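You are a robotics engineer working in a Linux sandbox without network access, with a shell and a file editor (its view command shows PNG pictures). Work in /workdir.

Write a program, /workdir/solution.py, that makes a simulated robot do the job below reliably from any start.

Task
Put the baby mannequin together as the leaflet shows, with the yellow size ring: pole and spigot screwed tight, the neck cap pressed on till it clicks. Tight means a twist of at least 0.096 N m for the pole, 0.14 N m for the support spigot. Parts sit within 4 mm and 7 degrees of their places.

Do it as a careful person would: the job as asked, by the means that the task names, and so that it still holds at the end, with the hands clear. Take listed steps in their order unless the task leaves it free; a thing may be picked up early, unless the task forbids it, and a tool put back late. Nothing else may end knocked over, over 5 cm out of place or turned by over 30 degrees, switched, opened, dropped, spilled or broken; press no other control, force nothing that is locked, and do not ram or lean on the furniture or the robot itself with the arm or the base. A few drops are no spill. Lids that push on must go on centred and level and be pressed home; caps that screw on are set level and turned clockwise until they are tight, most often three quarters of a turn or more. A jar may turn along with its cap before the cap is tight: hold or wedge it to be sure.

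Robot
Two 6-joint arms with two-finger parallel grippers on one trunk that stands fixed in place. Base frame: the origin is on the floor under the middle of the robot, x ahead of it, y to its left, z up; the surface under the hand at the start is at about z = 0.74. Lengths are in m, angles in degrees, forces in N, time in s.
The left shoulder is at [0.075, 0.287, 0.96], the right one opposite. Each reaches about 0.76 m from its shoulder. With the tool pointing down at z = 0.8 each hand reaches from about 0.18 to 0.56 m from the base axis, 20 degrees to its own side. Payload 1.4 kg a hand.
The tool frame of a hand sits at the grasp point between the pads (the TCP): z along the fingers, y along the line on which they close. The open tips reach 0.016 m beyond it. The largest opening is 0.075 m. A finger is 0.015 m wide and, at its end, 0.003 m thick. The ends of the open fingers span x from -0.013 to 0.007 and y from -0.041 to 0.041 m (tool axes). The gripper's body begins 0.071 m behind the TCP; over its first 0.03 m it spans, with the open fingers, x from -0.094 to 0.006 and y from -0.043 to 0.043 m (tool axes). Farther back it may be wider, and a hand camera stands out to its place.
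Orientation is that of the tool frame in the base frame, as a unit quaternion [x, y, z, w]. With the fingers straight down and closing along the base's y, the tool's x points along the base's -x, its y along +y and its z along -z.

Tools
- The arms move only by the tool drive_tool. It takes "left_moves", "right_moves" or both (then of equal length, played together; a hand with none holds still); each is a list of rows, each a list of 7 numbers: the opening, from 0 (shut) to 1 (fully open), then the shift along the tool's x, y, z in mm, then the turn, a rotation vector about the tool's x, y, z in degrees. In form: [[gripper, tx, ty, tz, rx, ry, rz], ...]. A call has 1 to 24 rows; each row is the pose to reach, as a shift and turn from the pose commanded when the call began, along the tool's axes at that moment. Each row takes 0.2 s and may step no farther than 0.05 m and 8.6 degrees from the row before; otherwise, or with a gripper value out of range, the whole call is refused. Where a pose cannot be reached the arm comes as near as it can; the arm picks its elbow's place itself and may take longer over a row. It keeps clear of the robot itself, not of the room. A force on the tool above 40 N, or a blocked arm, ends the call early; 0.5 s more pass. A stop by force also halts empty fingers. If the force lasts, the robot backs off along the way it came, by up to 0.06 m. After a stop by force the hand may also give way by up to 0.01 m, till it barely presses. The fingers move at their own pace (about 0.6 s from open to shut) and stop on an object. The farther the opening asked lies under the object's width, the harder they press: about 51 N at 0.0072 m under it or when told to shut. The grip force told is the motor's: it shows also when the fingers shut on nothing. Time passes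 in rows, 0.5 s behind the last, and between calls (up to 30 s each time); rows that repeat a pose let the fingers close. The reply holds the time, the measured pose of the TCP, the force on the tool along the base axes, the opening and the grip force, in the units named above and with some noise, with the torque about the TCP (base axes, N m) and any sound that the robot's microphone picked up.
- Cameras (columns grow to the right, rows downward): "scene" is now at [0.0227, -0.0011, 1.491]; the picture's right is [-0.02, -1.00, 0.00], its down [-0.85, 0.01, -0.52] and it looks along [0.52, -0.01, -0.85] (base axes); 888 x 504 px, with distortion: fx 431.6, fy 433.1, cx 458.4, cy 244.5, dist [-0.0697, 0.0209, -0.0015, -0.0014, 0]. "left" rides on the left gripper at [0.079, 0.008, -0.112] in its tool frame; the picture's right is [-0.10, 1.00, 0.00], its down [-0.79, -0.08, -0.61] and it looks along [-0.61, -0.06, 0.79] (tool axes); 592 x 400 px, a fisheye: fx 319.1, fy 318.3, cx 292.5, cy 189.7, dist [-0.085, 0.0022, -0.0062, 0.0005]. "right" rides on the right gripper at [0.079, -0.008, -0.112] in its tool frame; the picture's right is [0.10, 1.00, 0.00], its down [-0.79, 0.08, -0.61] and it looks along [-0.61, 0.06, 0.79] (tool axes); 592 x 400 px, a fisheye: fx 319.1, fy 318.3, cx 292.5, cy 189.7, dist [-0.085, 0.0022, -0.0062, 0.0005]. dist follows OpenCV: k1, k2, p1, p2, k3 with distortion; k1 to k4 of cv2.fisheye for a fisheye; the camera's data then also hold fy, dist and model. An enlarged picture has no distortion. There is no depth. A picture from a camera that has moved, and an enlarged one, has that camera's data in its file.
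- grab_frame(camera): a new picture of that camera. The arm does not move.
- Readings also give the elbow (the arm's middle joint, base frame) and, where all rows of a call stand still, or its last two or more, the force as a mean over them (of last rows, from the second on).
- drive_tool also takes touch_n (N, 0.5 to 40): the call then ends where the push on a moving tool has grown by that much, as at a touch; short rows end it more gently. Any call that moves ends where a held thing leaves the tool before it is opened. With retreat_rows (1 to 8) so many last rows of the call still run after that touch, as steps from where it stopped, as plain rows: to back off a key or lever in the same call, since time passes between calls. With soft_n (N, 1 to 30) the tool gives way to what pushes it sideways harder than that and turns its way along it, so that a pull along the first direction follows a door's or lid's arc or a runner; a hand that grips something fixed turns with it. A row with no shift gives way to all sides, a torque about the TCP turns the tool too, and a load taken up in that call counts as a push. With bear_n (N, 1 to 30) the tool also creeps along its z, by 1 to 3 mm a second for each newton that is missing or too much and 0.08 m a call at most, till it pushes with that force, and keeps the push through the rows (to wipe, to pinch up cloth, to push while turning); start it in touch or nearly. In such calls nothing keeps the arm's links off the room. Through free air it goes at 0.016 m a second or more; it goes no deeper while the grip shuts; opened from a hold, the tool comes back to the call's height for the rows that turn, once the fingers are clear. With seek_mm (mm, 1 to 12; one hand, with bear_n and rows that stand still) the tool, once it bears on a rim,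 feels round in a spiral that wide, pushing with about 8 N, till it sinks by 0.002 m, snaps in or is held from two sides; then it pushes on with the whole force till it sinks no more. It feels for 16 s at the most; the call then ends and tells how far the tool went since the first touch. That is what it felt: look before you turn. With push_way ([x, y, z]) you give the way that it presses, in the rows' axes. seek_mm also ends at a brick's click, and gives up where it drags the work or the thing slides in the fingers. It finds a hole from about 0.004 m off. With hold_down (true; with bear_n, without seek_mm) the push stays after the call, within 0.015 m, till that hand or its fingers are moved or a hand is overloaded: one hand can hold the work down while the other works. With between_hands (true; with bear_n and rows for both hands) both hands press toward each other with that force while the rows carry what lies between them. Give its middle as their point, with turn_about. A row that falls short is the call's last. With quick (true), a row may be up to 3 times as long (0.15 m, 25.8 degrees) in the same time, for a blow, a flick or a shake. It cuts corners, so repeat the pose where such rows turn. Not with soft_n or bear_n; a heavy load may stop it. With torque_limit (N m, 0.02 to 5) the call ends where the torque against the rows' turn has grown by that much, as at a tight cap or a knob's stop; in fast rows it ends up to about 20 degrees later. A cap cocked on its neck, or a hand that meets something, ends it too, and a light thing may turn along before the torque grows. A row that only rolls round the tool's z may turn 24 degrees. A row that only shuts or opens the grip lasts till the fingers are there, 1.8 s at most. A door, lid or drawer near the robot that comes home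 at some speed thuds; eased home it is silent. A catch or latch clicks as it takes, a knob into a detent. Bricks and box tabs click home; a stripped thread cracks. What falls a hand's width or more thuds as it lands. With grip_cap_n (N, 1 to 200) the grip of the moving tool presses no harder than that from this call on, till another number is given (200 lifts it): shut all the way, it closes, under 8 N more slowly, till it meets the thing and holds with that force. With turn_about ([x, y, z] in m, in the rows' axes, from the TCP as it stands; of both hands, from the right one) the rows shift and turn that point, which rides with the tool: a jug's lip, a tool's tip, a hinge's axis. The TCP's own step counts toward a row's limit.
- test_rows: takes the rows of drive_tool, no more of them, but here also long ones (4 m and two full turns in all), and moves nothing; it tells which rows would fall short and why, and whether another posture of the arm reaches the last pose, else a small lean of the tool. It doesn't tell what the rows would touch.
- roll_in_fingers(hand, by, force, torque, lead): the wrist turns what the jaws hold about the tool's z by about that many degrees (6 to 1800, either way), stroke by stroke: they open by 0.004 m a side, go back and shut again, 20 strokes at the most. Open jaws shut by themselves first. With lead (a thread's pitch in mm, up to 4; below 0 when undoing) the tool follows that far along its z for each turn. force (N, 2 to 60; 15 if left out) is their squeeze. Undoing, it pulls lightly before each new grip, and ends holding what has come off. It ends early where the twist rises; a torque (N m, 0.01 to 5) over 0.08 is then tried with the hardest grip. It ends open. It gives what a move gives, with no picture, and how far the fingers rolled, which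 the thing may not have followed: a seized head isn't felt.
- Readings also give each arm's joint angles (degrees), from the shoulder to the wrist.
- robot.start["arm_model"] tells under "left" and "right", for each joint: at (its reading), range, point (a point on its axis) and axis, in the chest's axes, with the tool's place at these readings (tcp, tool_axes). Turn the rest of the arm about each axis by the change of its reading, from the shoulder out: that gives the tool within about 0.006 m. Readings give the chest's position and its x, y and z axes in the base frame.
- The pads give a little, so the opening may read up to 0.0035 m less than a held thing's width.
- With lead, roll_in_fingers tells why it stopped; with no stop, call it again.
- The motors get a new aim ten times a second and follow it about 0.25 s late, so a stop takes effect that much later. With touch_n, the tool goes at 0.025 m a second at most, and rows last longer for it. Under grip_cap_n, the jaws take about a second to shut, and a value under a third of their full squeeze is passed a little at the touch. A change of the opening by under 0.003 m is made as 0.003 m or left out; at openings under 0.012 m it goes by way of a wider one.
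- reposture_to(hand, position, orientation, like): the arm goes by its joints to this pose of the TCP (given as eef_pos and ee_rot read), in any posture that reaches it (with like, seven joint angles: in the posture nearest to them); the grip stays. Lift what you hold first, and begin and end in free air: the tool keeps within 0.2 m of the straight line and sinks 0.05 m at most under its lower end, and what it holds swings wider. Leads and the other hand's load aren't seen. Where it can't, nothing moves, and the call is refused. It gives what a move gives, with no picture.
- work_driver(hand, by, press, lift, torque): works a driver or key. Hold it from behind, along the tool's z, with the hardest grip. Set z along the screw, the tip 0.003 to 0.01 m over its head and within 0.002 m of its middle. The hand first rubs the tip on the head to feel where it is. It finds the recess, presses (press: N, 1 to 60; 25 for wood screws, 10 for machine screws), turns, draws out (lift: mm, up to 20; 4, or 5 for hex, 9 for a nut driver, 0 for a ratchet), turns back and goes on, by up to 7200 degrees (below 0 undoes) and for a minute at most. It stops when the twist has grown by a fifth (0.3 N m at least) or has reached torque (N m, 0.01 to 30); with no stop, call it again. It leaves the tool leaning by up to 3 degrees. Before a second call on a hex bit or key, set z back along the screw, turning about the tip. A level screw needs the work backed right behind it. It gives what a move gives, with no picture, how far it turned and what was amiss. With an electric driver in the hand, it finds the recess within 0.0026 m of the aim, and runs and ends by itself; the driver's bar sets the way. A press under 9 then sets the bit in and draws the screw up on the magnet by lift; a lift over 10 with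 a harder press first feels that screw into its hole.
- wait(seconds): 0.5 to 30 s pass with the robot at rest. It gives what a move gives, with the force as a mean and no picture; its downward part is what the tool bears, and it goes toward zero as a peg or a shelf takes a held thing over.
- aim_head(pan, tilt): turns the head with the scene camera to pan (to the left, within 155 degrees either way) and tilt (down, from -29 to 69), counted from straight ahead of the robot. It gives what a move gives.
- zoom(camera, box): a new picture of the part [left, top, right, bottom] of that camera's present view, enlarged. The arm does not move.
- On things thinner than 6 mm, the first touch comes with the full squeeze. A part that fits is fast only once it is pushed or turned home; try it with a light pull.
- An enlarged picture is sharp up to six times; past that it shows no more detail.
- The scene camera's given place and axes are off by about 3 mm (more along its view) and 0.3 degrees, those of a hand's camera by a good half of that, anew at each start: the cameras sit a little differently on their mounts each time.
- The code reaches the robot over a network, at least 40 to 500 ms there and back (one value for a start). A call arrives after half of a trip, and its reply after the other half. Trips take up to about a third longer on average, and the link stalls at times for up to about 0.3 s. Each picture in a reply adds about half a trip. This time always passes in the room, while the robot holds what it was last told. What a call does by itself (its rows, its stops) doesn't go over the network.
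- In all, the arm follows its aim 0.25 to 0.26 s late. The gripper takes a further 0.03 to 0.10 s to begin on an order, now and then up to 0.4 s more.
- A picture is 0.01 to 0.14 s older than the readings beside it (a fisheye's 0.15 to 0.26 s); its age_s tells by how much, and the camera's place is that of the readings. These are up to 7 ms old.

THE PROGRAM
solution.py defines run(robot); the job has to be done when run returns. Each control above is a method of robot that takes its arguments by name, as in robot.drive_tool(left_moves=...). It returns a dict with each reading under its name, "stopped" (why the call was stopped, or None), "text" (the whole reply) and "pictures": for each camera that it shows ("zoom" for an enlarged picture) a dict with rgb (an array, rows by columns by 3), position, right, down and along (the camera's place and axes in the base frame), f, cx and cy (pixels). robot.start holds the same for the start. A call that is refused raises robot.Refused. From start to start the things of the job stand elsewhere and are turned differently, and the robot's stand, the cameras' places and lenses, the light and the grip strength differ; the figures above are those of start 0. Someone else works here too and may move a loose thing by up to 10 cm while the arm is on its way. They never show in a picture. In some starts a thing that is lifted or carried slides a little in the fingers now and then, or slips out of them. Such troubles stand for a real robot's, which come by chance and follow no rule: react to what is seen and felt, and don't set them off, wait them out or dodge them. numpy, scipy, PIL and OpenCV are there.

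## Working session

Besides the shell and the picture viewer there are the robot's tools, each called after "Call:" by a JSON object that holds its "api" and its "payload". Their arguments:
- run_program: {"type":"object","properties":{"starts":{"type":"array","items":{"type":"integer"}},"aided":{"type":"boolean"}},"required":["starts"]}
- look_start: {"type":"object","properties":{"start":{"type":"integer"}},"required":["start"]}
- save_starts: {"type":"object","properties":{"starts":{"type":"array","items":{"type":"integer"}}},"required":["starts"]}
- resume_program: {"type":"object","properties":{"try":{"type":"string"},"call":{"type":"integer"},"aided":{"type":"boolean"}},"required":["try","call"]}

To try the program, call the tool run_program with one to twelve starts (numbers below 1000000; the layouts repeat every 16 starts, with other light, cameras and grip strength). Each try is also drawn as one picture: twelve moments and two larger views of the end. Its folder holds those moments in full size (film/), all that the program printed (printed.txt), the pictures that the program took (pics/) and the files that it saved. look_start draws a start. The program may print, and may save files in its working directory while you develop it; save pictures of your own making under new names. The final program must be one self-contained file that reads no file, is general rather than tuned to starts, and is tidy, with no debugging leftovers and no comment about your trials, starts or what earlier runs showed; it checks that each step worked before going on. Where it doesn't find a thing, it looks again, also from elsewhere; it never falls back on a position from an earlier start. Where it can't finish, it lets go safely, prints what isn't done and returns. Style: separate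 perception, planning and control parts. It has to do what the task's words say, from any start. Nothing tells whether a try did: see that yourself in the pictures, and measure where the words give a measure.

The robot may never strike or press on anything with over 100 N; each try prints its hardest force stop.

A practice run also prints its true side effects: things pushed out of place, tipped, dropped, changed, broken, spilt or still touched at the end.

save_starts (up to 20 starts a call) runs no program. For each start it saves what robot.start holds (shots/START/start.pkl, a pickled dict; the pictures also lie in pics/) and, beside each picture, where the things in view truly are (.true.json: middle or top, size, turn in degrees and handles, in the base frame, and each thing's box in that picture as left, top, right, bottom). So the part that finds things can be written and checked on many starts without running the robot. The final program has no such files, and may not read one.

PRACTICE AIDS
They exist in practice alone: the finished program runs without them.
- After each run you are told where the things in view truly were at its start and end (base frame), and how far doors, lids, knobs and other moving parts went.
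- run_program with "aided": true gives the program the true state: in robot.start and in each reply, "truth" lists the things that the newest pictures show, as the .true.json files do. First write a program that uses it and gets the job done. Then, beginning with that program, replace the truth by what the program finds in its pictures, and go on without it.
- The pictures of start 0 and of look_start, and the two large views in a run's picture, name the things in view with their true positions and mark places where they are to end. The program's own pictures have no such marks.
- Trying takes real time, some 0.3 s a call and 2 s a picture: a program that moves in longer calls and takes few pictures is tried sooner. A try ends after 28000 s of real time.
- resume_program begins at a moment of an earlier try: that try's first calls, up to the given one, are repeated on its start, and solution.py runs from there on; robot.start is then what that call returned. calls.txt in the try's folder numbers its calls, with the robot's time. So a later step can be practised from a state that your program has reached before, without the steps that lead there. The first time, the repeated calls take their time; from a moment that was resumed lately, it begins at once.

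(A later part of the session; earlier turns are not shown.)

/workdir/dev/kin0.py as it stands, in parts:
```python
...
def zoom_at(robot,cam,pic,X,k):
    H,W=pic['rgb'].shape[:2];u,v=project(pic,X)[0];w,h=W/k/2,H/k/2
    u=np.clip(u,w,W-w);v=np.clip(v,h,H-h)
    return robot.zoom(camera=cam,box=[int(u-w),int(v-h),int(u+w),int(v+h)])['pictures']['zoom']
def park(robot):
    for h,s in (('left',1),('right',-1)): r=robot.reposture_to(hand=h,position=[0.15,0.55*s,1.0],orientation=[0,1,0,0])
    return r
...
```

View /tmp/a.png

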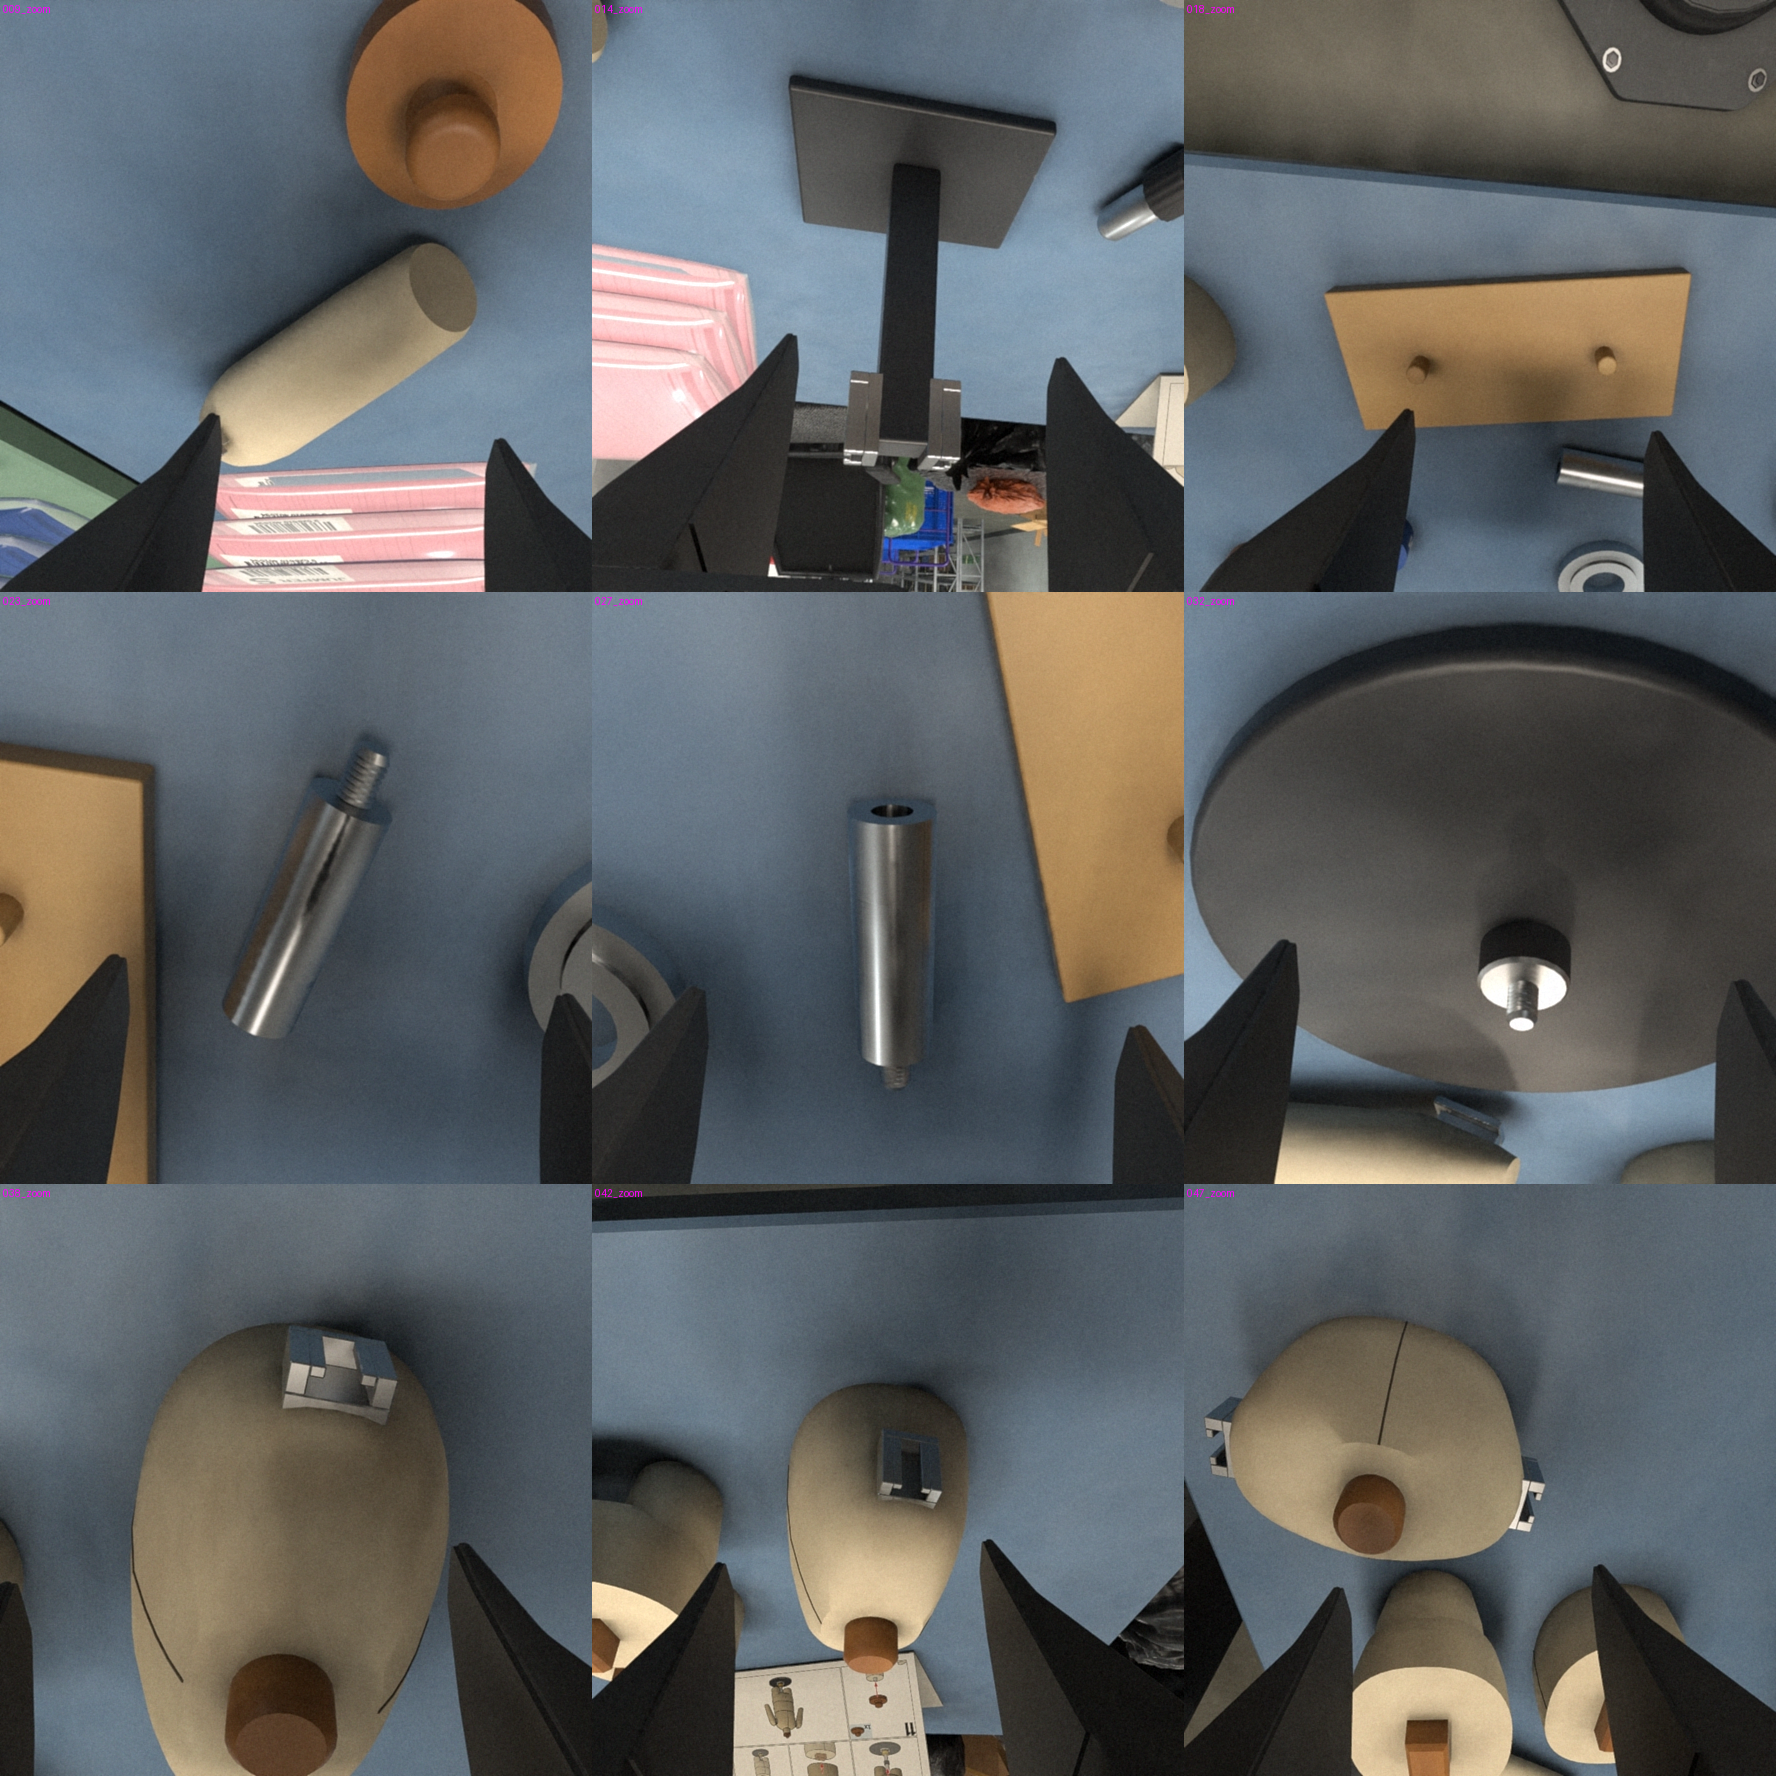

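View /tmp/b.png

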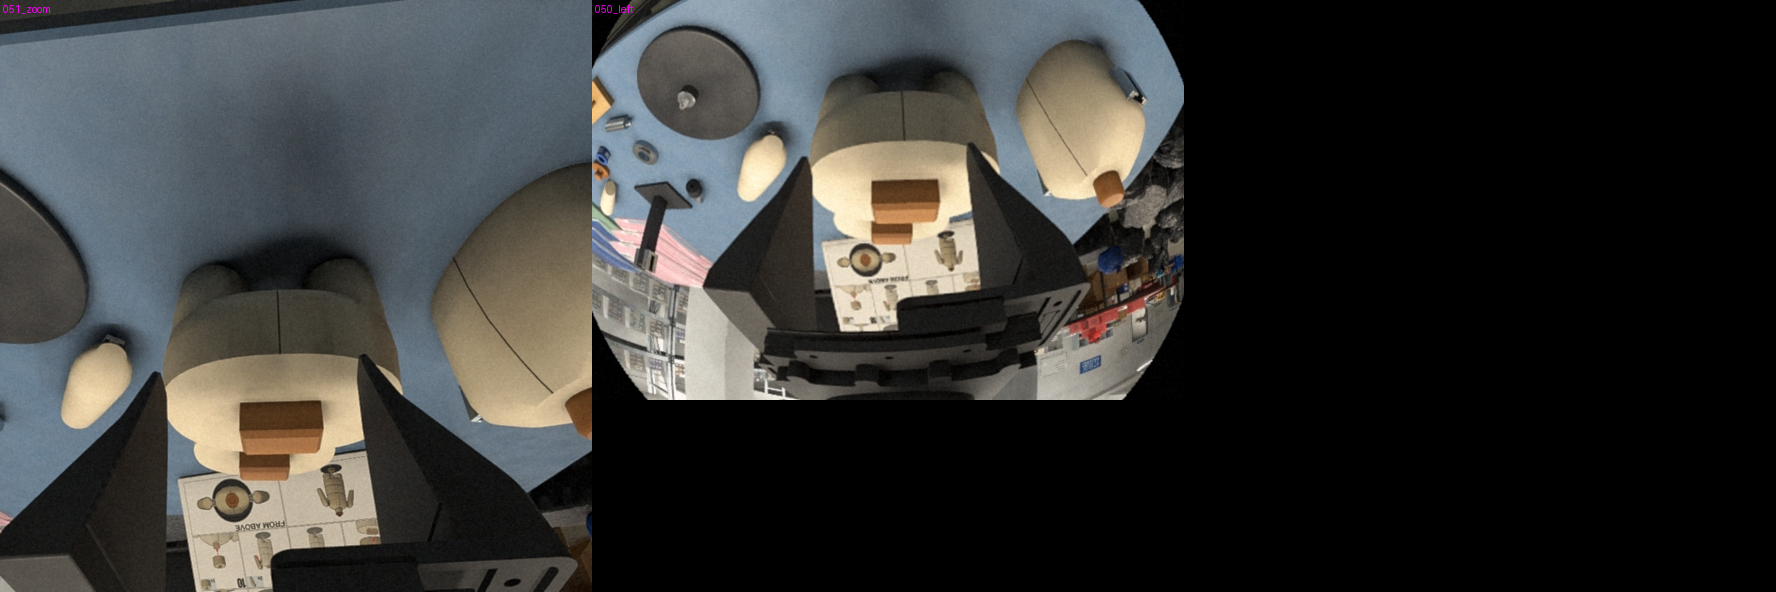

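```bash
cd /workdir; cat runs/007_start0/pics/009_zoom.json; echo; cat runs/007_start0/pics/008_right.json; echo; cat runs/007_start0/pics/023_zoom.json; echo;  cat runs/007_start0/pics/022_right.json; echo; cat runs/004_start0/pics/006_zoom.json; ls runs/007_start0/pics | head -20; python3 - <<'EOF'
import json,collections
S=collections.defaultdict(set)
for s in range(16):
    for c in ['scene','left','right']:
        for t in json.load(open(f'shots/{s}/pics/000_{c}.true.json'))['things']: S[t['name']].add(tuple(t['size']))
print(dict(S))
EOF
```

```text
{"position": [0.4085, -0.3606, 0.8934], "right": [0.2378, 0.9699, -0.0521], "down": [0.2892, -0.0196, 0.957], "along": [0.9272, -0.2427, -0.2851], "f": 534.2, "cx": 360.5, "cy": 500.7, "age_s": 0.228}
{"position": [0.4086, -0.3606, 0.8934], "right": [0.2377, 0.9699, -0.052], "down": [0.2891, -0.0196, 0.9571], "along": [0.9273, -0.2426, -0.285], "f": 319.1, "cx": 292.5, "cy": 189.7, "fy": 318.3, "dist": [-0.085, 0.0022, -0.0062, 0.0005], "model": "fisheye", "age_s": 0.237}
{"position": [0.401, -0.0865, 0.9208], "right": [0.9568, 0.2903, 0.0204], "down": [0.22, -0.7677, 0.6018], "along": [0.1904, -0.5713, -0.7984], "f": 836.9, "cx": 346.7, "cy": 499.8, "age_s": 0.22}
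{"position": [0.401, -0.0865, 0.9208], "right": [0.9567, 0.2903, 0.0204], "down": [0.2201, -0.7677, 0.6018], "along": [0.1904, -0.5713, -0.7984], "f": 319.1, "cx": 292.5, "cy": 189.7, "fy": 318.3, "dist": [-0.085, 0.0022, -0.0062, 0.0005], "model": "fisheye", "age_s": 0.226}
{"position": [0.0246, 0.0099, 1.4937], "right": [0.1396, -0.9902, 0.0], "down": [-0.8218, -0.1158, -0.5579], "along": [0.5524, 0.0779, -0.8299], "f": 2569.8, "cx": 271.3, "cy": -43.9, "age_s": 0.053}000_left.json
000_left.png
000_right.json
000_right.png
000_scene.json
000_scene.png
005_scene.json
005_scene.png
008_right.json
008_right.png
009_zoom.json
009_zoom.png
013_right.json
013_right.png
014_zoom.json
014_zoom.png
017_right.json
017_right.png
018_zoom.json
018_zoom.png
{'mannequin foot': {(0.17, 0.17, 0.033)}, 'cover ring': {(0.054, 0.054, 0.012)}, 'yellow size ring': {(0.034, 0.034, 0.018)}, 'hip piece': {(0.156, 0.118, 0.134)}, 'waist piece': {(0.15, 0.12, 0.094)}, 'chest piece': {(0.166, 0.114, 0.137)}, 'neck piece': {(0.054, 0.054, 0.043)}, 'mannequin arm': {(0.078, 0.05, 0.144)}, 'pole': {(0.018, 0.018, 0.066)}, 'support spigot': {(0.027, 0.027, 0.054)}, 'neck cap': {(0.055, 0.055, 0.027)}, 'peg board': {(0.14, 0.06, 0.024)}, 'blue size ring': {(0.034, 0.034, 0.018)}, 'arm holder': {(0.12, 0.09, 0.155)}, 'returns tray': {(0.23, 0.3, 0.07)}}
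```

Call:
{"api": "save_starts", "payload": {"starts": [24,40,19]}}

```text
shots/24: start.pkl, pics/000_scene.true.json, pics/000_right.true.json, pics/000_left.true.json
shots/40: start.pkl, pics/000_scene.true.json, pics/000_right.true.json, pics/000_left.true.json
shots/19: start.pkl, pics/000_scene.true.json, pics/000_right.true.json, pics/000_left.true.json
```

```bash
cd /workdir; python3 - <<'EOF'
import json,pickle
for s in (8,24,40,3,19):
    d=pickle.load(open(f'shots/{s}/start.pkl','rb'));p=d['pictures']
    print(s,d['left_eef_pos'],d['head pan, tilt'],p['scene']['f'],p['scene']['cx'],p['left']['f'],[(t['name'][:5],t['centre'],t['yaw']) for t in json.load(open(f'shots/{s}/pics/000_scene.true.json'))['things'][:3]])
EOF
```

```text
8 [0.2612, 0.0778, 0.9825] [-2.9, 54.6] 448.6 458.4 319.1 [('manne', [0.481, 0.01, 0.756], -74.0), ('cover', [0.736, 0.004, 0.746], 77.0), ('yello', [0.431, -0.319, 0.749], 128.0)]
24 [0.3255, 0.0825, 0.9562] [3.1, 49.1] 412.2 458.4 319.1 [('manne', [0.481, 0.01, 0.756], -74.0), ('cover', [0.736, 0.004, 0.746], 77.0), ('yello', [0.431, -0.319, 0.749], 128.0)]
40 [0.2794, 0.431, 0.9746] [-2.8, 55.4] 416.7 458.4 319.1 [('manne', [0.481, 0.01, 0.756], -74.0), ('cover', [0.736, 0.004, 0.746], 77.0), ('yello', [0.431, -0.319, 0.749], 128.0)]
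3 [0.3676, 0.2053, 0.9553] [20.4, 64.0] 387.4 458.4 319.1 [('manne', [0.482, 0.179, 0.756], 89.0), ('cover', [0.342, 0.165, 0.746], 66.0), ('yello', [0.368, -0.184, 0.749], 93.0)]
19 [0.3168, 0.2393, 0.9795] [20.1, 63.9] 401.1 458.4 319.1 [('manne', [0.482, 0.18, 0.756], 89.0), ('cover', [0.342, 0.165, 0.746], 66.0), ('yello', [0.368, -0.184, 0.749], 93.0)]
```

```bash
mkdir -p /workdir/src; cd /workdir
cat > src/00_head.py <<'EOF'
"""Puts the baby mannequin together as its leaflet shows."""
import itertools

import cv2
import numpy as np
from scipy.spatial import cKDTree
from scipy.spatial.transform import Rotation

TABLE_Z = 0.74
MM = 0.001
DEG = np.pi / 180
EX, EY, UP = np.eye(3)
HANDS = ("left", "right")


class Trouble(Exception):
    """A step did not work out."""


# ======================================================================================
# Geometry
# ======================================================================================

def norm(v, axis=-1):
    return np.linalg.norm(v, axis=axis)


def unit(v):
    v = np.asarray(v, float)
    return v / np.maximum(norm(v), 1e-12)[..., None]


def rot(vector):
    return cv2.Rodrigues(np.asarray(vector, float))[0]


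def rotvec(R):
    return Rotation.from_matrix(R).as_rotvec()


def pose(R=None, p=(0, 0, 0)):
    T = np.eye(4)
    if R is not None:
        T[:3, :3] = R
    T[:3, 3] = p
    return T


def shift(v):
    return pose(None, v)


def turn(vector, about=(0, 0, 0)):
    R = rot(vector)
    return pose(R, about - R @ about)


def inv(T):
    return pose(T[:3, :3].T, -T[:3, :3].T @ T[:3, 3])


def apply(T, points):
    return np.asarray(points) @ T[:3, :3].T + T[:3, 3]


def twist(T):
    return np.r_[T[:3, 3], rotvec(T[:3, :3])]


def untwist(v):
    return pose(rot(v[3:]), v[:3])


def angle(a, b):
    return np.arctan2(norm(np.cross(a, b)), np.dot(a, b))


def swing(a, b):
    """The rotation vector of the shortest turn from direction a to direction b."""
    return unit(np.cross(a, b)) * angle(a, b)


def blend(A, B, t):
    R = A[:3, :3] @ rot(t * rotvec(A[:3, :3].T @ B[:3, :3]))
    return pose(R, (1 - t) * A[:3, 3] + t * B[:3, 3])


def heading(azimuth):
    return np.array([np.cos(azimuth), np.sin(azimuth), 0.0])


def wrap(a, period=2 * np.pi):
    return (a + period / 2) % period - period / 2


def yaw_of(T):
    return np.arctan2(T[1, 0], T[0, 0])

EOF
cat > src/10_shapes.py <<'EOF'

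# ======================================================================================
# Shapes of the things (all measures in mm)
# ======================================================================================

TABLE, CREAM, WOOD, YELLOW, BLUE, BOARD, BLACK, STEEL, OTHER = range(9)


def loft(material, sections, sides=32, power=2.0, at=np.eye(4)):
    """A solid through sections (radius, z) or (half length, half width, z), from below."""
    t = np.arange(sides) * 2 * np.pi / sides
    x, y = (np.sign(c) * np.abs(c) ** (2 / power) for c in (np.cos(t), np.sin(t)))
    rings = [np.c_[s[0] * x, s[-2] * y, np.full(sides, s[-1])] for s in sections]
    return material, apply(at, np.array(rings) * MM)


def rod(material, sections, **more):
    """A loft that is closed at both ends."""
    return loft(material, [(0, sections[0][-1]), *sections, (0, sections[-1][-1])], **more)


def block(material, sections, x=0.0, y=0.0, at=np.eye(4)):
    """A solid through rectangular sections (half length, half width, z) round (x, y)."""
    sections = [(0, 0, sections[0][2]), *sections, (0, 0, sections[-1][2])]
    corners = ((1, 1), (-1, 1), (-1, -1), (1, -1))
    rings = [[(x + i * a, y + j * b, z) for i, j in corners] for a, b, z in sections]
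    return material, apply(at, np.array(rings) * MM)


def box(material, xs, ys, zs, at=np.eye(4)):
    a, b = (xs[1] - xs[0]) / 2, (ys[1] - ys[0]) / 2
    return block(material, [(a, b, z) for z in zs], np.mean(xs), np.mean(ys), at)


class Shape:
    """A mesh of four-sided faces that knows its outline from any viewpoint."""

    def __init__(self, *solids):
        quads, materials, owners, edges, pairs = [], [], [], [], []
        for number, (material, rings) in enumerate(solids):
            low, high = rings[:-1], rings[1:]
            faces = np.stack([low, np.roll(low, -1, 1), np.roll(high, -1, 1), high], 2)
            faces = faces.reshape(-1, 4, 3)
            sides = {}
            for i, face in enumerate(np.round(faces * 1e6).astype(int).tolist(), len(owners)):
                for k in range(4):
                    a, b = tuple(face[k - 1]), tuple(face[k])
                    if a != b:
                        sides.setdefault((min(a, b), max(a, b)), []).append(i)
            edges += [ends for ends, both in sides.items() if len(both) == 2]
            pairs += [both for both in sides.values() if len(both) == 2]
            quads.append(faces)
            materials += [material] * len(faces)
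            owners += [number] * len(faces)
        self.solids = [rings.reshape(-1, 3) for _, rings in solids]
        self.quads = q = np.concatenate(quads)
        self.material, self.owner = np.array(materials), np.array(owners)
        self.edges, self.pairs = np.array(edges) * 1e-6, np.array(pairs)
        areas = np.cross(q[:, 2] - q[:, 0], q[:, 3] - q[:, 1]) / 2
        self.normals, self.areas, self.middles = unit(areas), norm(areas), q.mean(1)
        self.sharp = (self.normals[self.pairs[:, 0]] * self.normals[self.pairs[:, 1]]).sum(1) < 0.75
        self.corners = np.unique(q.reshape(-1, 3).round(6), axis=0)
        self.centre = (self.corners.min(0) + self.corners.max(0)) / 2
        self.radius = norm(self.corners - self.centre).max()

    def cast(self, eye, rays):
        """Distance along each unit ray to the first face, and that face (-1: none)."""
        depth, face = np.full(len(rays), np.inf), np.full(len(rays), -1)
        along = rays @ (self.centre - eye)
        near = np.flatnonzero(norm(self.centre - eye) ** 2 - np.maximum(along, 0) ** 2
                              < self.radius ** 2)
        if len(near):
            height = ((self.middles - eye) * self.normals).sum(1)
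            front = np.flatnonzero(height < 0)
            q = self.quads[front] - eye
            walls = np.cross(q, np.roll(q, -1, 1)).astype(np.float32)
            d = rays[near].astype(np.float32)
            inside = d @ walls[:, 0].T <= 1e-10
            for k in (1, 2, 3):
                inside &= d @ walls[:, k].T <= 1e-10
            i, j = np.nonzero(inside)
            i, j = near[i], front[j]
            t = height[j] / np.minimum((rays[i] * self.normals[j]).sum(1), -1e-9)
            order = np.argsort(-t)
            depth[i[order]], face[i[order]] = t[order], j[order]
        return depth, face

    def outline(self, eye, step):
        """Points on the silhouette and the creases, their directions, and which are creases."""
        front = ((eye - self.middles) * self.normals).sum(1) > 0
        a, b = front[self.pairs].T
        chosen = np.flatnonzero((a != b) | (self.sharp & a))
        start, run = self.edges[chosen, 0], np.diff(self.edges[chosen], axis=1)[:, 0]
        lengths = norm(np.cross(run, unit(start - eye)))
        ends = np.cumsum(lengths)
        marks = np.arange(step / 2, ends[-1], step) if len(ends) else np.zeros(0)
        i = np.searchsorted(ends, marks)
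        points = start[i] + run[i] * (1 - (ends[i] - marks) / lengths[i])[:, None]
        return points, unit(run[i]), (a & b)[chosen[i]]

    def surface(self, count):
        """Points spread over the faces, and the face of each."""
        ends = np.cumsum(self.areas)
        faces = np.searchsorted(ends, (np.arange(count) + 0.5) * ends[-1] / count)
        s, t = ((np.arange(count)[:, None] * [0.7549, 0.5698]) % 1).T[:, :, None]
        q = self.quads[faces]
        t = np.where(norm(q[:, 0] - q[:, 1])[:, None] < 1e-9, np.sqrt(t), t)
        t = np.where(norm(q[:, 2] - q[:, 3])[:, None] < 1e-9, 1 - np.sqrt(t), t)
        low, high = q[:, 0] + s * (q[:, 1] - q[:, 0]), q[:, 3] + s * (q[:, 2] - q[:, 3])
        return low + t * (high - low), faces

EOF
cat > src/20_fit.py <<'EOF'

# ======================================================================================
# Perception: fitting shapes to the edges in pictures
# ======================================================================================

# Usual colour of each material as (warmth = log R/B, log brightness), the table's being zero.
TONES = np.array([(0, 0), (0.7, 0.25), (1.5, -0.1), (2.0, 0.3), (-0.6, -0.5), (1.15, 0.2),
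                  (0.4, -0.8), (0.3, 0.0), (0.4, -0.3)])


class Frame:
    """A pose, given in a parent frame, that fits may correct."""

    def __init__(self, T, parent=None):
        self.T, self.parent = np.array(T, float), parent

    def chain(self):
        return [self] + (self.parent.chain() if self.parent else [])

    def world(self):
        return self.parent.world() @ self.T if self.parent else self.T.copy()


class Body(Frame):
    def __init__(self, name, shape, T, parent=None):
        super().__init__(T, parent)
        self.name, self.shape = name, shape

    def middle(self):
        return apply(self.world(), self.shape.centre)


class View(Frame):
    """One picture with its lens; the frame is the camera's (x right, y down, z ahead)."""

    def __init__(self, picture, T=None, parent=None):
        super().__init__(self.told(picture) if T is None else T, parent)
        self.f = np.array([picture["f"], picture.get("fy", picture["f"])])
        self.c = np.array([picture["cx"], picture["cy"]])
        self.model, self.dist = picture.get("model"), picture.get("dist")
        self.size = np.array(picture["rgb"].shape[1::-1])
        logs = np.log(picture["rgb"].astype(np.float32) + 10)
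        r, g, b = cv2.split(cv2.GaussianBlur(logs, (0, 0), 0.6))
        self.tones = cv2.merge([r - b, (r + g + b) / 3, g - (r + b) / 2])
        self.screens = []

    @staticmethod
    def told(picture):
        axes = np.c_[picture["right"], picture["down"], picture["along"]]
        return pose(Rotation.from_matrix(axes).as_matrix(), picture["position"])

    def eye(self):
        return self.world()[:3, 3]

    def _distort(self, x, y, z):
        k = self.dist
        if self.model == "fisheye":
            r = np.maximum(np.hypot(x, y), 1e-9)
            t = np.minimum(np.arctan2(r, z), 1.35)
            s = t * (1 + t * t * (k[0] + t * t * (k[1] + t * t * (k[2] + t * t * k[3])))) / r
            return np.stack([x * s, y * s], -1)
        z = np.maximum(z, 1e-4)
        a, b = x / z, y / z
        if self.model == "radial":
            r2 = np.minimum(a * a + b * b, 4)
            g = 1 + k[0] * r2 + k[1] * r2 * r2
            a, b = (a * g + 2 * k[2] * a * b + k[3] * (r2 + 2 * a * a),
                    b * g + k[2] * (r2 + 2 * b * b) + 2 * k[3] * a * b)
        return np.stack([a, b], -1)

    def project(self, points):
        local = apply(inv(self.world()), points)
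        return self._distort(*np.moveaxis(local, -1, 0)) * self.f + self.c

    def rays(self, pixels):
        goal = (np.asarray(pixels, float) - self.c) / self.f

        def direction(p):
            if self.model != "fisheye":
                return unit(np.concatenate([p, np.ones_like(p[..., :1])], -1))
            t = norm(p)[..., None]
            return np.concatenate([unit(p) * np.sin(t), np.cos(t)], -1)

        guess = goal.copy()
        for _ in range(8 if self.model else 0):
            guess += goal - self._distort(*np.moveaxis(direction(guess), -1, 0))
        return direction(guess) @ self.world()[:3, :3].T

    def on_level(self, pixels, z):
        rays, eye = self.rays(pixels), self.eye()
        return eye + rays * ((z - eye[2]) / np.minimum(rays[..., 2], -1e-3))[..., None]

    def shows(self, pixels, margin=0):
        inside = ((pixels >= margin) & (pixels <= self.size - 1 - margin)).all(-1)
        return inside & (norm(pixels - self.c) < 290) if self.model == "fisheye" else inside

    def sample(self, pixels):
        return cv2.remap(self.tones, pixels.astype(np.float32), None, cv2.INTER_LINEAR,
                         borderMode=cv2.BORDER_REPLICATE)


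def first_hit(eye, rays, bodies):
    """Depth, material and the body's number (-1: none) for rays from one eye."""
    depth = np.full(len(rays), np.inf)
    material = np.where(rays[:, 2] < -0.1, TABLE, OTHER)
    owner = np.full(len(rays), -1)
    for number, body in enumerate(bodies):
        back = inv(body.world())
        t, face = body.shape.cast(apply(back, eye), rays @ back[:3, :3].T)
        nearer = t < depth
        depth[nearer], owner[nearer] = t[nearer], number
        material[nearer] = body.shape.material[face[nearer]]
    return depth, material, owner


class Edges:
    """A body's outline in one view, and how much each spot across it looks like that edge."""

    def __init__(self, view, body, scenery, reach, count):
        self.view, self.body = view, body
        T, eye = body.world(), view.eye()
        self.scale = view.f[0] / max(norm(body.middle() - eye), 0.05)
        step = max(4 / self.scale, 9 * body.shape.radius / count)
        local, run, crease = body.shape.outline(apply(inv(T), eye), step)
        points = apply(T, local)
        pixels = view.project(points)
        along = unit(view.project(points + run @ T[:3, :3].T * 1e-4) - pixels)
        across = along[:, ::-1] * [1, -1]
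        keep = view.shows(pixels, 3)
        local, points, pixels, along, across, crease = (
            a[keep] for a in (local, points, pixels, along, across, crease))
        self.count = 0
        if not len(local):
            return
        rays = view.rays(np.r_[pixels - 1.5 * across, pixels + 1.5 * across])
        bodies = [body] + [b for b in scenery + view.screens if b is not body]
        depth, material, owner = (a.reshape(2, -1) for a in first_hit(eye, rays, bodies))
        own_depth = norm(points - eye)
        slack = 0.6 * MM + 4 / self.scale
        keep = (depth.max(0) > own_depth - slack) & (owner == 0).any(0)
        keep &= ~((owner > 0) & (depth < own_depth - slack - 2 * MM)).any(0)
        self.local, self.pixels, self.across = local[keep], pixels[keep], across[keep]
        self.material, self.crease = material[:, keep], crease[keep]
        self.count = len(self.local)
        if self.count:
            self._measure(along[keep], float(np.clip(reach * self.scale, 3, 90)))

    def _measure(self, along, reach):
        self.pitch = max(0.5, reach / 24)
        n, w = int(np.ceil(reach / self.pitch)), 3
        marks = np.arange(-n - w, n + w + 1) * self.pitch
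        line = self.pixels[:, None] + self.across[:, None] * marks[:, None]
        spread = max(1.0, self.pitch)
        profile = sum(self.view.sample(line + along[:, None] * k * spread) for k in (-2, -1, 0, 1, 2))
        length = 2 * n + 1
        jump = sum(weight * (profile[:, w + k:w + k + length] - profile[:, w - k:w - k + length])
                   for k, weight in ((1, 0.45), (2, 0.35), (3, 0.2))) / 5
        before, after = self.material
        expected = TONES[after] - TONES[before]
        vague = np.isin(self.material, (STEEL, OTHER)).any(0)
        warm = np.where(vague, np.abs(expected[:, 0]) > 0.8, np.abs(expected[:, 0]) > 0.25)
        light = ~vague & (np.abs(expected[:, 1]) > 0.6)
        size = np.hypot(jump[..., 0], jump[..., 1])
        agreement = (jump[..., :2] * unit(np.sign(expected) * np.c_[warm, 0.7 * light])[:, None]).sum(2)
        strength = np.where((warm | light)[:, None], np.minimum(size, 2 * agreement), size).clip(0)
        full = np.where(warm | light, 0.22, 0.1)[:, None]
        left, mid, right = strength[:, :-2], strength[:, 1:-1], strength[:, 2:]
        peak = (mid >= left) & (mid > right) & self.view.shows(line[:, w + 1:-w - 1], 2)
        between = 0.5 * (left - right) / np.minimum(left - 2 * mid + right, -1e-6)
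        score = np.where(peak, mid ** 3 / (mid ** 3 + full ** 3) * (1 + 0.5 * np.minimum(mid, 1)), 0)
        best = np.argsort(-score, axis=1)[:, :5]
        self.score = np.take_along_axis(score, best, 1)
        self.offset = np.take_along_axis(marks[w + 1:-w - 1] + between.clip(-1, 1) * self.pitch, best, 1)
        self.trust = np.where((self.material == STEEL).any(0) & ~warm, 0.5, 1.0)

    def pull(self, sigma):
        """World points, their gradients, and how far and how surely the edges pull them."""
        points = apply(self.body.world(), self.local)
        pixels = self.view.project(points + np.r_[np.zeros((1, 3)), np.eye(3) * 1e-5][:, None])
        place = ((pixels - self.pixels) * self.across).sum(2)
        gap = self.offset - place[0][:, None]
        likely = self.score * np.exp(-0.5 * (gap / sigma) ** 2)
        total = likely.sum(1) + 1e-12
        self.found = total / (total + 0.15)
        self.gap = (likely * gap).sum(1) / total
        return points, (place[1:] - place[0]).T / 1e-5, self.gap, self.found * self.trust


class Prior:
    """Lets a fit move a frame: spreads along and about its own axes, or a full covariance."""

    def __init__(self, frame, spread, T=None):
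        spread = np.asarray(spread, float)
        self.frame, self.T = frame, frame.T.copy() if T is None else T
        self.information = np.diag(spread ** -2.0) if spread.ndim == 1 else np.linalg.inv(spread)

    def miss(self):
        return twist(inv(self.T) @ self.frame.T)


class Fit:
    """Moves the frames that have priors till the bodies' outlines lie on the views' edges."""

    def __init__(self, views, bodies, priors, scenery=(), reach=8 * MM, count=150, finest=0.8):
        self.priors = priors
        scenery = list(bodies) + [b for b in scenery if b not in bodies]
        while True:
            self.edges = [Edges(v, b, scenery, reach, count) for v in views for b in bodies]
            self.edges = [e for e in self.edges if e.count]
            for share in (0.5, 0.5, 0.35, 0.35, 0.25, 0.25, 0.18):
                self._step(share * reach, finest)
            if reach * 0.18 * max([e.scale for e in self.edges] + [0]) < finest:
                break
            reach *= 0.36

    def _step(self, width, finest):
        n = 6 * len(self.priors)
        H, g = np.zeros((n, n)), np.zeros(n)
        for e in self.edges:
            sigma = max(width * e.scale, finest)
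            points, gradient, gap, weight = e.pull(sigma)
            J = np.zeros((len(points), n))
            for i, prior in enumerate(self.priors):
                sign = (prior.frame in e.body.chain()) - (prior.frame in e.view.chain())
                if sign:
                    W = prior.frame.world()
                    local = gradient @ W[:3, :3]
                    J[:, 6 * i:6 * i + 6] = sign * np.c_[local, np.cross(apply(inv(W), points), local)]
            weight = weight / (sigma ** 2 + (0.25 * MM * e.scale) ** 2)
            H += (J.T * weight) @ J
            g += J.T @ (weight * gap)
        self.evidence = H.copy()
        for i, prior in enumerate(self.priors):
            span = slice(6 * i, 6 * i + 6)
            H[span, span] += prior.information
            g[span] -= prior.information @ prior.miss()
        self.covariance = np.linalg.inv(H)
        for prior, move in zip(self.priors, (self.covariance @ g).reshape(-1, 6)):
            prior.frame.T = prior.frame.T @ untwist(move)

    def spread_of(self, frame):
        i = 6 * [prior.frame for prior in self.priors].index(frame)
        return self.covariance[i:i + 6, i:i + 6]

    def support(self, body=None, view=None):
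        """The share of the visible outline that was found, and how many points that is."""
        chosen = [e for e in self.edges if body in (None, e.body) and view in (None, e.view)]
        found = sum((e.found * e.trust).sum() for e in chosen)
        return found / max(sum(e.trust.sum() for e in chosen), 1), found

EOF
cat dev/kin0.py > solution.py; cat >> solution.py <<'EOF'
def run(robot):
    park(robot);robot.aim_head(pan=8,tilt=56)
    r=robot.grab_frame(camera='scene');pic=r['pictures']['scene'];out={'scene':pic,'truth':r['truth'],'z':[]}
    names=[t['name'] for t in r['truth']]
    for c in robot.start['truth']:
        if c['name'] not in names: out['truth'].append(c);names.append(c['name'])
    for t in out['truth']:
        if t['name']!='returns tray': out['z'].append((t,zoom_at(robot,'scene',pic,t['centre'],6)))
    pickle.dump(out,open('log.pkl','wb'))
EOF
```

```text
(no output)
```

Call:
{"api": "run_program", "payload": {"starts": [0,1,2,3,8,13], "aided": true}}

```text
start 0: the program ran to its end; ended at 9 s after 19 calls; force stops 0; side effects: none; picture: runs/009_start0/film.png
truly, at the start (base frame, m): mannequin foot middle [0.409, 0.007, 0.756], turned 81.0 degrees; cover ring middle [0.497, -0.16, 0.746], turned -68.0 degrees; yellow size ring middle [0.408, -0.484, 0.749], turned 152.0 degrees; hip piece middle [0.462, 0.229, 0.807], turned -91.0 degrees; waist piece middle [0.61, 0.21, 0.787], turned 86.0 degrees; chest piece middle [0.45, 0.413, 0.809], turned 167.0 degrees; neck piece middle [0.362, -0.368, 0.761], turned 148.0 degrees; mannequin arm middle [0.601, -0.433, 0.763], turned 52.0 degrees; mannequin arm middle [0.546, 0.045, 0.762], turned -38.0 degrees; pole middle [0.419, -0.164, 0.749], turned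 -9.0 degrees; support spigot middle [0.61, -0.113, 0.752], turned 59.0 degrees; neck cap middle [0.511, -0.36, 0.753], turned -85.0 degrees; peg board middle [0.36, -0.222, 0.752], turned -83.0 degrees; blue size ring middle [0.472, -0.29, 0.749], turned -90.0 degrees; arm holder middle [0.63, -0.234, 0.817], turned -88.0 degrees
truly, at the end (base frame, m): mannequin foot middle [0.409, 0.007, 0.756], turned 81.0 degrees; cover ring middle [0.497, -0.16, 0.746], turned -68.0 degrees; yellow size ring middle [0.408, -0.484, 0.749], turned 152.0 degrees; hip piece middle [0.462, 0.229, 0.807], turned -91.0 degrees; waist piece middle [0.61, 0.21, 0.787], turned 86.0 degrees; chest piece middle [0.45, 0.413, 0.809], turned 167.0 degrees; neck piece middle [0.362, -0.368, 0.761], turned 148.0 degrees; mannequin arm middle [0.601, -0.433, 0.763], turned 52.0 degrees; mannequin arm middle [0.546, 0.045, 0.762], turned -38.0 degrees; pole middle [0.419, -0.164, 0.749], turned -9.0 degrees; support spigot middle [0.61, -0.113, 0.752], turned 59.0 degrees; neck cap middle [0.511, -0.36, 0.753], turned -85.0 degrees

start 1: the program ran to its end; ended at 6 s after 19 calls; force stops 0; side effects: none; picture: runs/009_start1/film.png
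truly, at the start (base frame, m): mannequin foot middle [0.426, 0.123, 0.756], turned 6.0 degrees; cover ring middle [0.286, 0.18, 0.746], turned 14.0 degrees; yellow size ring middle [0.697, -0.1, 0.749], turned 88.0 degrees; hip piece middle [0.441, 0.307, 0.807], turned 168.0 degrees; waist piece middle [0.616, 0.194, 0.787], turned 89.0 degrees; chest piece middle [0.516, 0.529, 0.809], turned -53.0 degrees; neck piece middle [0.332, -0.286, 0.761], turned -158.0 degrees; mannequin arm middle [0.617, -0.104, 0.772], turned 0.0 degrees; mannequin arm middle [0.467, -0.027, 0.761], turned -62.0 degrees; pole middle [0.407, 0.026, 0.749], turned -80.0 degrees; support spigot middle [0.451, -0.26, 0.752], turned -93.0 degrees; neck cap middle [0.556, -0.229, 0.753], turned 14.0 degrees; peg board middle [0.332, -0.09, 0.752], turned -90.0 degrees; blue size ring middle [0.422, -0.19, 0.749], turned -90.0 degrees; arm holder middle [0.517, -0.106, 0.817], turned -90.0 degrees
truly, at the end (base frame, m): mannequin foot middle [0.426, 0.123, 0.756], turned 6.0 degrees; cover ring middle [0.286, 0.18, 0.746], turned 14.0 degrees; yellow size ring middle [0.697, -0.1, 0.749], turned 88.0 degrees; hip piece middle [0.441, 0.307, 0.807], turned 168.0 degrees; waist piece middle [0.616, 0.194, 0.787], turned 89.0 degrees; chest piece middle [0.516, 0.529, 0.809], turned -53.0 degrees; neck piece middle [0.332, -0.286, 0.761], turned -158.0 degrees; mannequin arm middle [0.617, -0.104, 0.772], turned 0.0 degrees; mannequin arm middle [0.467, -0.027, 0.761], turned -62.0 degrees; pole middle [0.407, 0.026, 0.749], turned -80.0 degrees; support spigot middle [0.451, -0.26, 0.752], turned -93.0 degrees; neck cap middle [0.556, -0.229, 0.753], turned 14.0 degrees; returns tray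 middle [0.49, -0.73, 0.775], turned -86.0 degrees

start 2: the program ran to its end; ended at 5 s after 19 calls; force stops 0; side effects: none; picture: runs/009_start2/film.png
truly, at the start (base frame, m): mannequin foot middle [0.522, 0.111, 0.756], turned -93.0 degrees; cover ring middle [0.351, 0.062, 0.746], turned -22.0 degrees; yellow size ring middle [0.506, -0.018, 0.749], turned 169.0 degrees; hip piece middle [0.392, 0.361, 0.807], turned -144.0 degrees; waist piece middle [0.615, 0.43, 0.787], turned 91.0 degrees; chest piece middle [0.439, 0.579, 0.809], turned 60.0 degrees; neck piece middle [0.476, -0.35, 0.761], turned 138.0 degrees; mannequin arm middle [0.611, -0.177, 0.767], turned 21.0 degrees; mannequin arm middle [0.503, -0.134, 0.763], turned 20.0 degrees; pole middle [0.346, 0.173, 0.749], turned -50.0 degrees; support spigot middle [0.337, -0.303, 0.752], turned 119.0 degrees; neck cap middle [0.665, -0.296, 0.753], turned -106.0 degrees; blue size ring middle [0.471, -0.188, 0.749], turned -89.0 degrees; peg board middle [0.382, -0.09, 0.752], turned -90.0 degrees; arm holder middle [0.569, -0.137, 0.817], turned -89.0 degrees; returns tray middle [0.54, -0.73, 0.775], turned -86.0 degrees
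truly, at the end (base frame, m): mannequin foot middle [0.522, 0.111, 0.756], turned -93.0 degrees; cover ring middle [0.351, 0.062, 0.746], turned -22.0 degrees; yellow size ring middle [0.506, -0.018, 0.749], turned 169.0 degrees; hip piece middle [0.392, 0.361, 0.807], turned -144.0 degrees; waist piece middle [0.615, 0.43, 0.787], turned 91.0 degrees; chest piece middle [0.439, 0.579, 0.809], turned 60.0 degrees; neck piece middle [0.476, -0.35, 0.761], turned 138.0 degrees; mannequin arm middle [0.611, -0.177, 0.767], turned 21.0 degrees; mannequin arm middle [0.503, -0.134, 0.763], turned 20.0 degrees; pole middle [0.346, 0.173, 0.749], turned -50.0 degrees; support spigot middle [0.337, -0.303, 0.752], turned 119.0 degrees; neck cap middle [0.665, -0.296, 0.753], turned -106.0 degrees

start 3: the program ran to its end; ended at 10 s after 19 calls; force stops 0; side effects: none; picture: runs/009_start3/film.png
truly, at the start (base frame, m): mannequin foot middle [0.482, 0.179, 0.756], turned 89.0 degrees; cover ring middle [0.342, 0.165, 0.746], turned 66.0 degrees; yellow size ring middle [0.368, -0.184, 0.749], turned 93.0 degrees; hip piece middle [0.358, 0.404, 0.807], turned -85.0 degrees; waist piece middle [0.54, 0.391, 0.787], turned -78.0 degrees; chest piece middle [0.543, 0.596, 0.809], turned -82.0 degrees; neck piece middle [0.682, -0.01, 0.761], turned 69.0 degrees; mannequin arm middle [0.488, -0.01, 0.763], turned 142.0 degrees; mannequin arm middle [0.567, -0.153, 0.809], turned -43.0 degrees; pole middle [0.521, -0.243, 0.749], turned 100.0 degrees; support spigot middle [0.428, 0.054, 0.752], turned 133.0 degrees; neck cap middle [0.321, -0.263, 0.753], turned -54.0 degrees; peg board middle [0.332, -0.04, 0.752], turned -90.0 degrees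; blue size ring middle [0.422, -0.14, 0.749], turned -90.0 degrees; arm holder middle [0.52, -0.09, 0.817], turned -90.0 degrees
truly, at the end (base frame, m): mannequin foot middle [0.482, 0.179, 0.756], turned 89.0 degrees; cover ring middle [0.342, 0.165, 0.746], turned 66.0 degrees; yellow size ring middle [0.368, -0.184, 0.749], turned 93.0 degrees; hip piece middle [0.358, 0.404, 0.807], turned -85.0 degrees; waist piece middle [0.54, 0.391, 0.787], turned -78.0 degrees; chest piece middle [0.543, 0.596, 0.809], turned -82.0 degrees; neck piece middle [0.682, -0.01, 0.761], turned 69.0 degrees; mannequin arm middle [0.488, -0.01, 0.763], turned 142.0 degrees; mannequin arm middle [0.567, -0.153, 0.809], turned -43.0 degrees; pole middle [0.521, -0.243, 0.749], turned 100.0 degrees; support spigot middle [0.428, 0.054, 0.752], turned 133.0 degrees; neck cap middle [0.321, -0.263, 0.753], turned -54.0 degrees; returns tray middle [0.49, -0.68, 0.775], turned -86.0 degrees

start 8: the program ran to its end; ended at 11 s after 19 calls; force stops 0; side effects: none; picture: runs/009_start8/film.png
truly, at the start (base frame, m): mannequin foot middle [0.481, 0.01, 0.756], turned -74.0 degrees; cover ring middle [0.736, 0.004, 0.746], turned 77.0 degrees; yellow size ring middle [0.431, -0.319, 0.749], turned 128.0 degrees; hip piece middle [0.465, 0.242, 0.807], turned -84.0 degrees; waist piece middle [0.66, 0.243, 0.787], turned -101.0 degrees; chest piece middle [0.491, 0.474, 0.809], turned 148.0 degrees; neck piece middle [0.416, -0.431, 0.761], turned 164.0 degrees; mannequin arm middle [0.697, -0.265, 0.812], turned -32.0 degrees; mannequin arm middle [0.578, -0.236, 0.808], turned 173.0 degrees; pole middle [0.518, -0.102, 0.749], turned 54.0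 degrees; support spigot middle [0.678, -0.136, 0.752], turned 22.0 degrees; neck cap middle [0.54, -0.466, 0.753], turned 30.0 degrees; peg board middle [0.44, -0.186, 0.752], turned -88.0 degrees; blue size ring middle [0.534, -0.281, 0.749], turned -105.0 degrees; arm holder middle [0.642, -0.258, 0.817], turned -105.0 degrees
truly, at the end (base frame, m): mannequin foot middle [0.481, 0.01, 0.756], turned -74.0 degrees; cover ring middle [0.736, 0.004, 0.746], turned 77.0 degrees; yellow size ring middle [0.431, -0.319, 0.749], turned 128.0 degrees; hip piece middle [0.465, 0.242, 0.807], turned -84.0 degrees; waist piece middle [0.66, 0.243, 0.787], turned -101.0 degrees; chest piece middle [0.491, 0.474, 0.809], turned 148.0 degrees; neck piece middle [0.416, -0.431, 0.761], turned 164.0 degrees; mannequin arm middle [0.697, -0.265, 0.812], turned -32.0 degrees; mannequin arm middle [0.578, -0.236, 0.808], turned 173.0 degrees; pole middle [0.518, -0.102, 0.749], turned 54.0 degrees; support spigot middle [0.678, -0.136, 0.752], turned 22.0 degrees; neck cap middle [0.54, -0.466, 0.753], turned 30.0 degrees

start 13: the program ran to its end; ended at 10 s after 18 calls; force stops 0; side effects: none; picture: runs/009_start13/film.png
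truly, at the start (base frame, m): mannequin foot middle [0.55, 0.12, 0.756], turned -90.0 degrees; cover ring middle [0.406, 0.054, 0.746], turned -18.0 degrees; yellow size ring middle [0.535, -0.077, 0.749], turned -23.0 degrees; hip piece middle [0.452, 0.33, 0.807], turned -84.0 degrees; waist piece middle [0.65, 0.321, 0.787], turned -129.0 degrees; chest piece middle [0.546, 0.555, 0.809], turned -150.0 degrees; neck piece middle [0.409, -0.219, 0.761], turned -100.0 degrees; mannequin arm middle [0.692, -0.309, 0.762], turned 130.0 degrees; mannequin arm middle [0.702, 0.04, 0.762], turned -106.0 degrees; pole middle [0.385, 0.003, 0.749], turned 136.0 degrees; support spigot middle [0.465, -0.067, 0.758], turned -45.0 degrees; neck cap middle [0.487, -0.314, 0.753], turned 108.0 degrees; peg board middle [0.416, -0.093, 0.752], turned -91.0 degrees; returns tray middle [0.59, -0.73, 0.775], turned -86.0 degrees; blue size ring middle [0.522, -0.19, 0.749], turned -90.0 degrees
truly, at the end (base frame, m): mannequin foot middle [0.55, 0.12, 0.756], turned -90.0 degrees; cover ring middle [0.406, 0.054, 0.746], turned -18.0 degrees; yellow size ring middle [0.535, -0.077, 0.749], turned -23.0 degrees; hip piece middle [0.452, 0.33, 0.807], turned -84.0 degrees; waist piece middle [0.65, 0.321, 0.787], turned -129.0 degrees; chest piece middle [0.546, 0.555, 0.809], turned -150.0 degrees; neck piece middle [0.409, -0.219, 0.761], turned -100.0 degrees; mannequin arm middle [0.692, -0.309, 0.762], turned 130.0 degrees; mannequin arm middle [0.702, 0.04, 0.762], turned -106.0 degrees; pole middle [0.385, 0.003, 0.749], turned 136.0 degrees; support spigot middle [0.465, -0.067, 0.758], turned -45.0 degrees; neck cap middle [0.487, -0.314, 0.753], turned 108.0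 degrees
```

```bash
cd /workdir; python3 - <<'EOF'
import pickle
from PIL import Image
im=Image.new('RGB',(1800,1010));k=0
for s,idx in ((1,0),(2,0),(3,1),(8,0),(8,1),(13,None)):
    d=pickle.load(open(f'runs/009_start{s}/log.pkl','rb'))
    z=[z for t,z in d['z'] if t['name']=='mannequin arm'][idx] if idx is not None else [z for t,z in d['z'] if t['name']=='support spigot'][0]
    im.paste(Image.fromarray(z['rgb'][:,144:744]),((k%3)*600,(k//3)*505));k+=1
im.save('/tmp/a.png')
EOF
```

```text
(no output)
```

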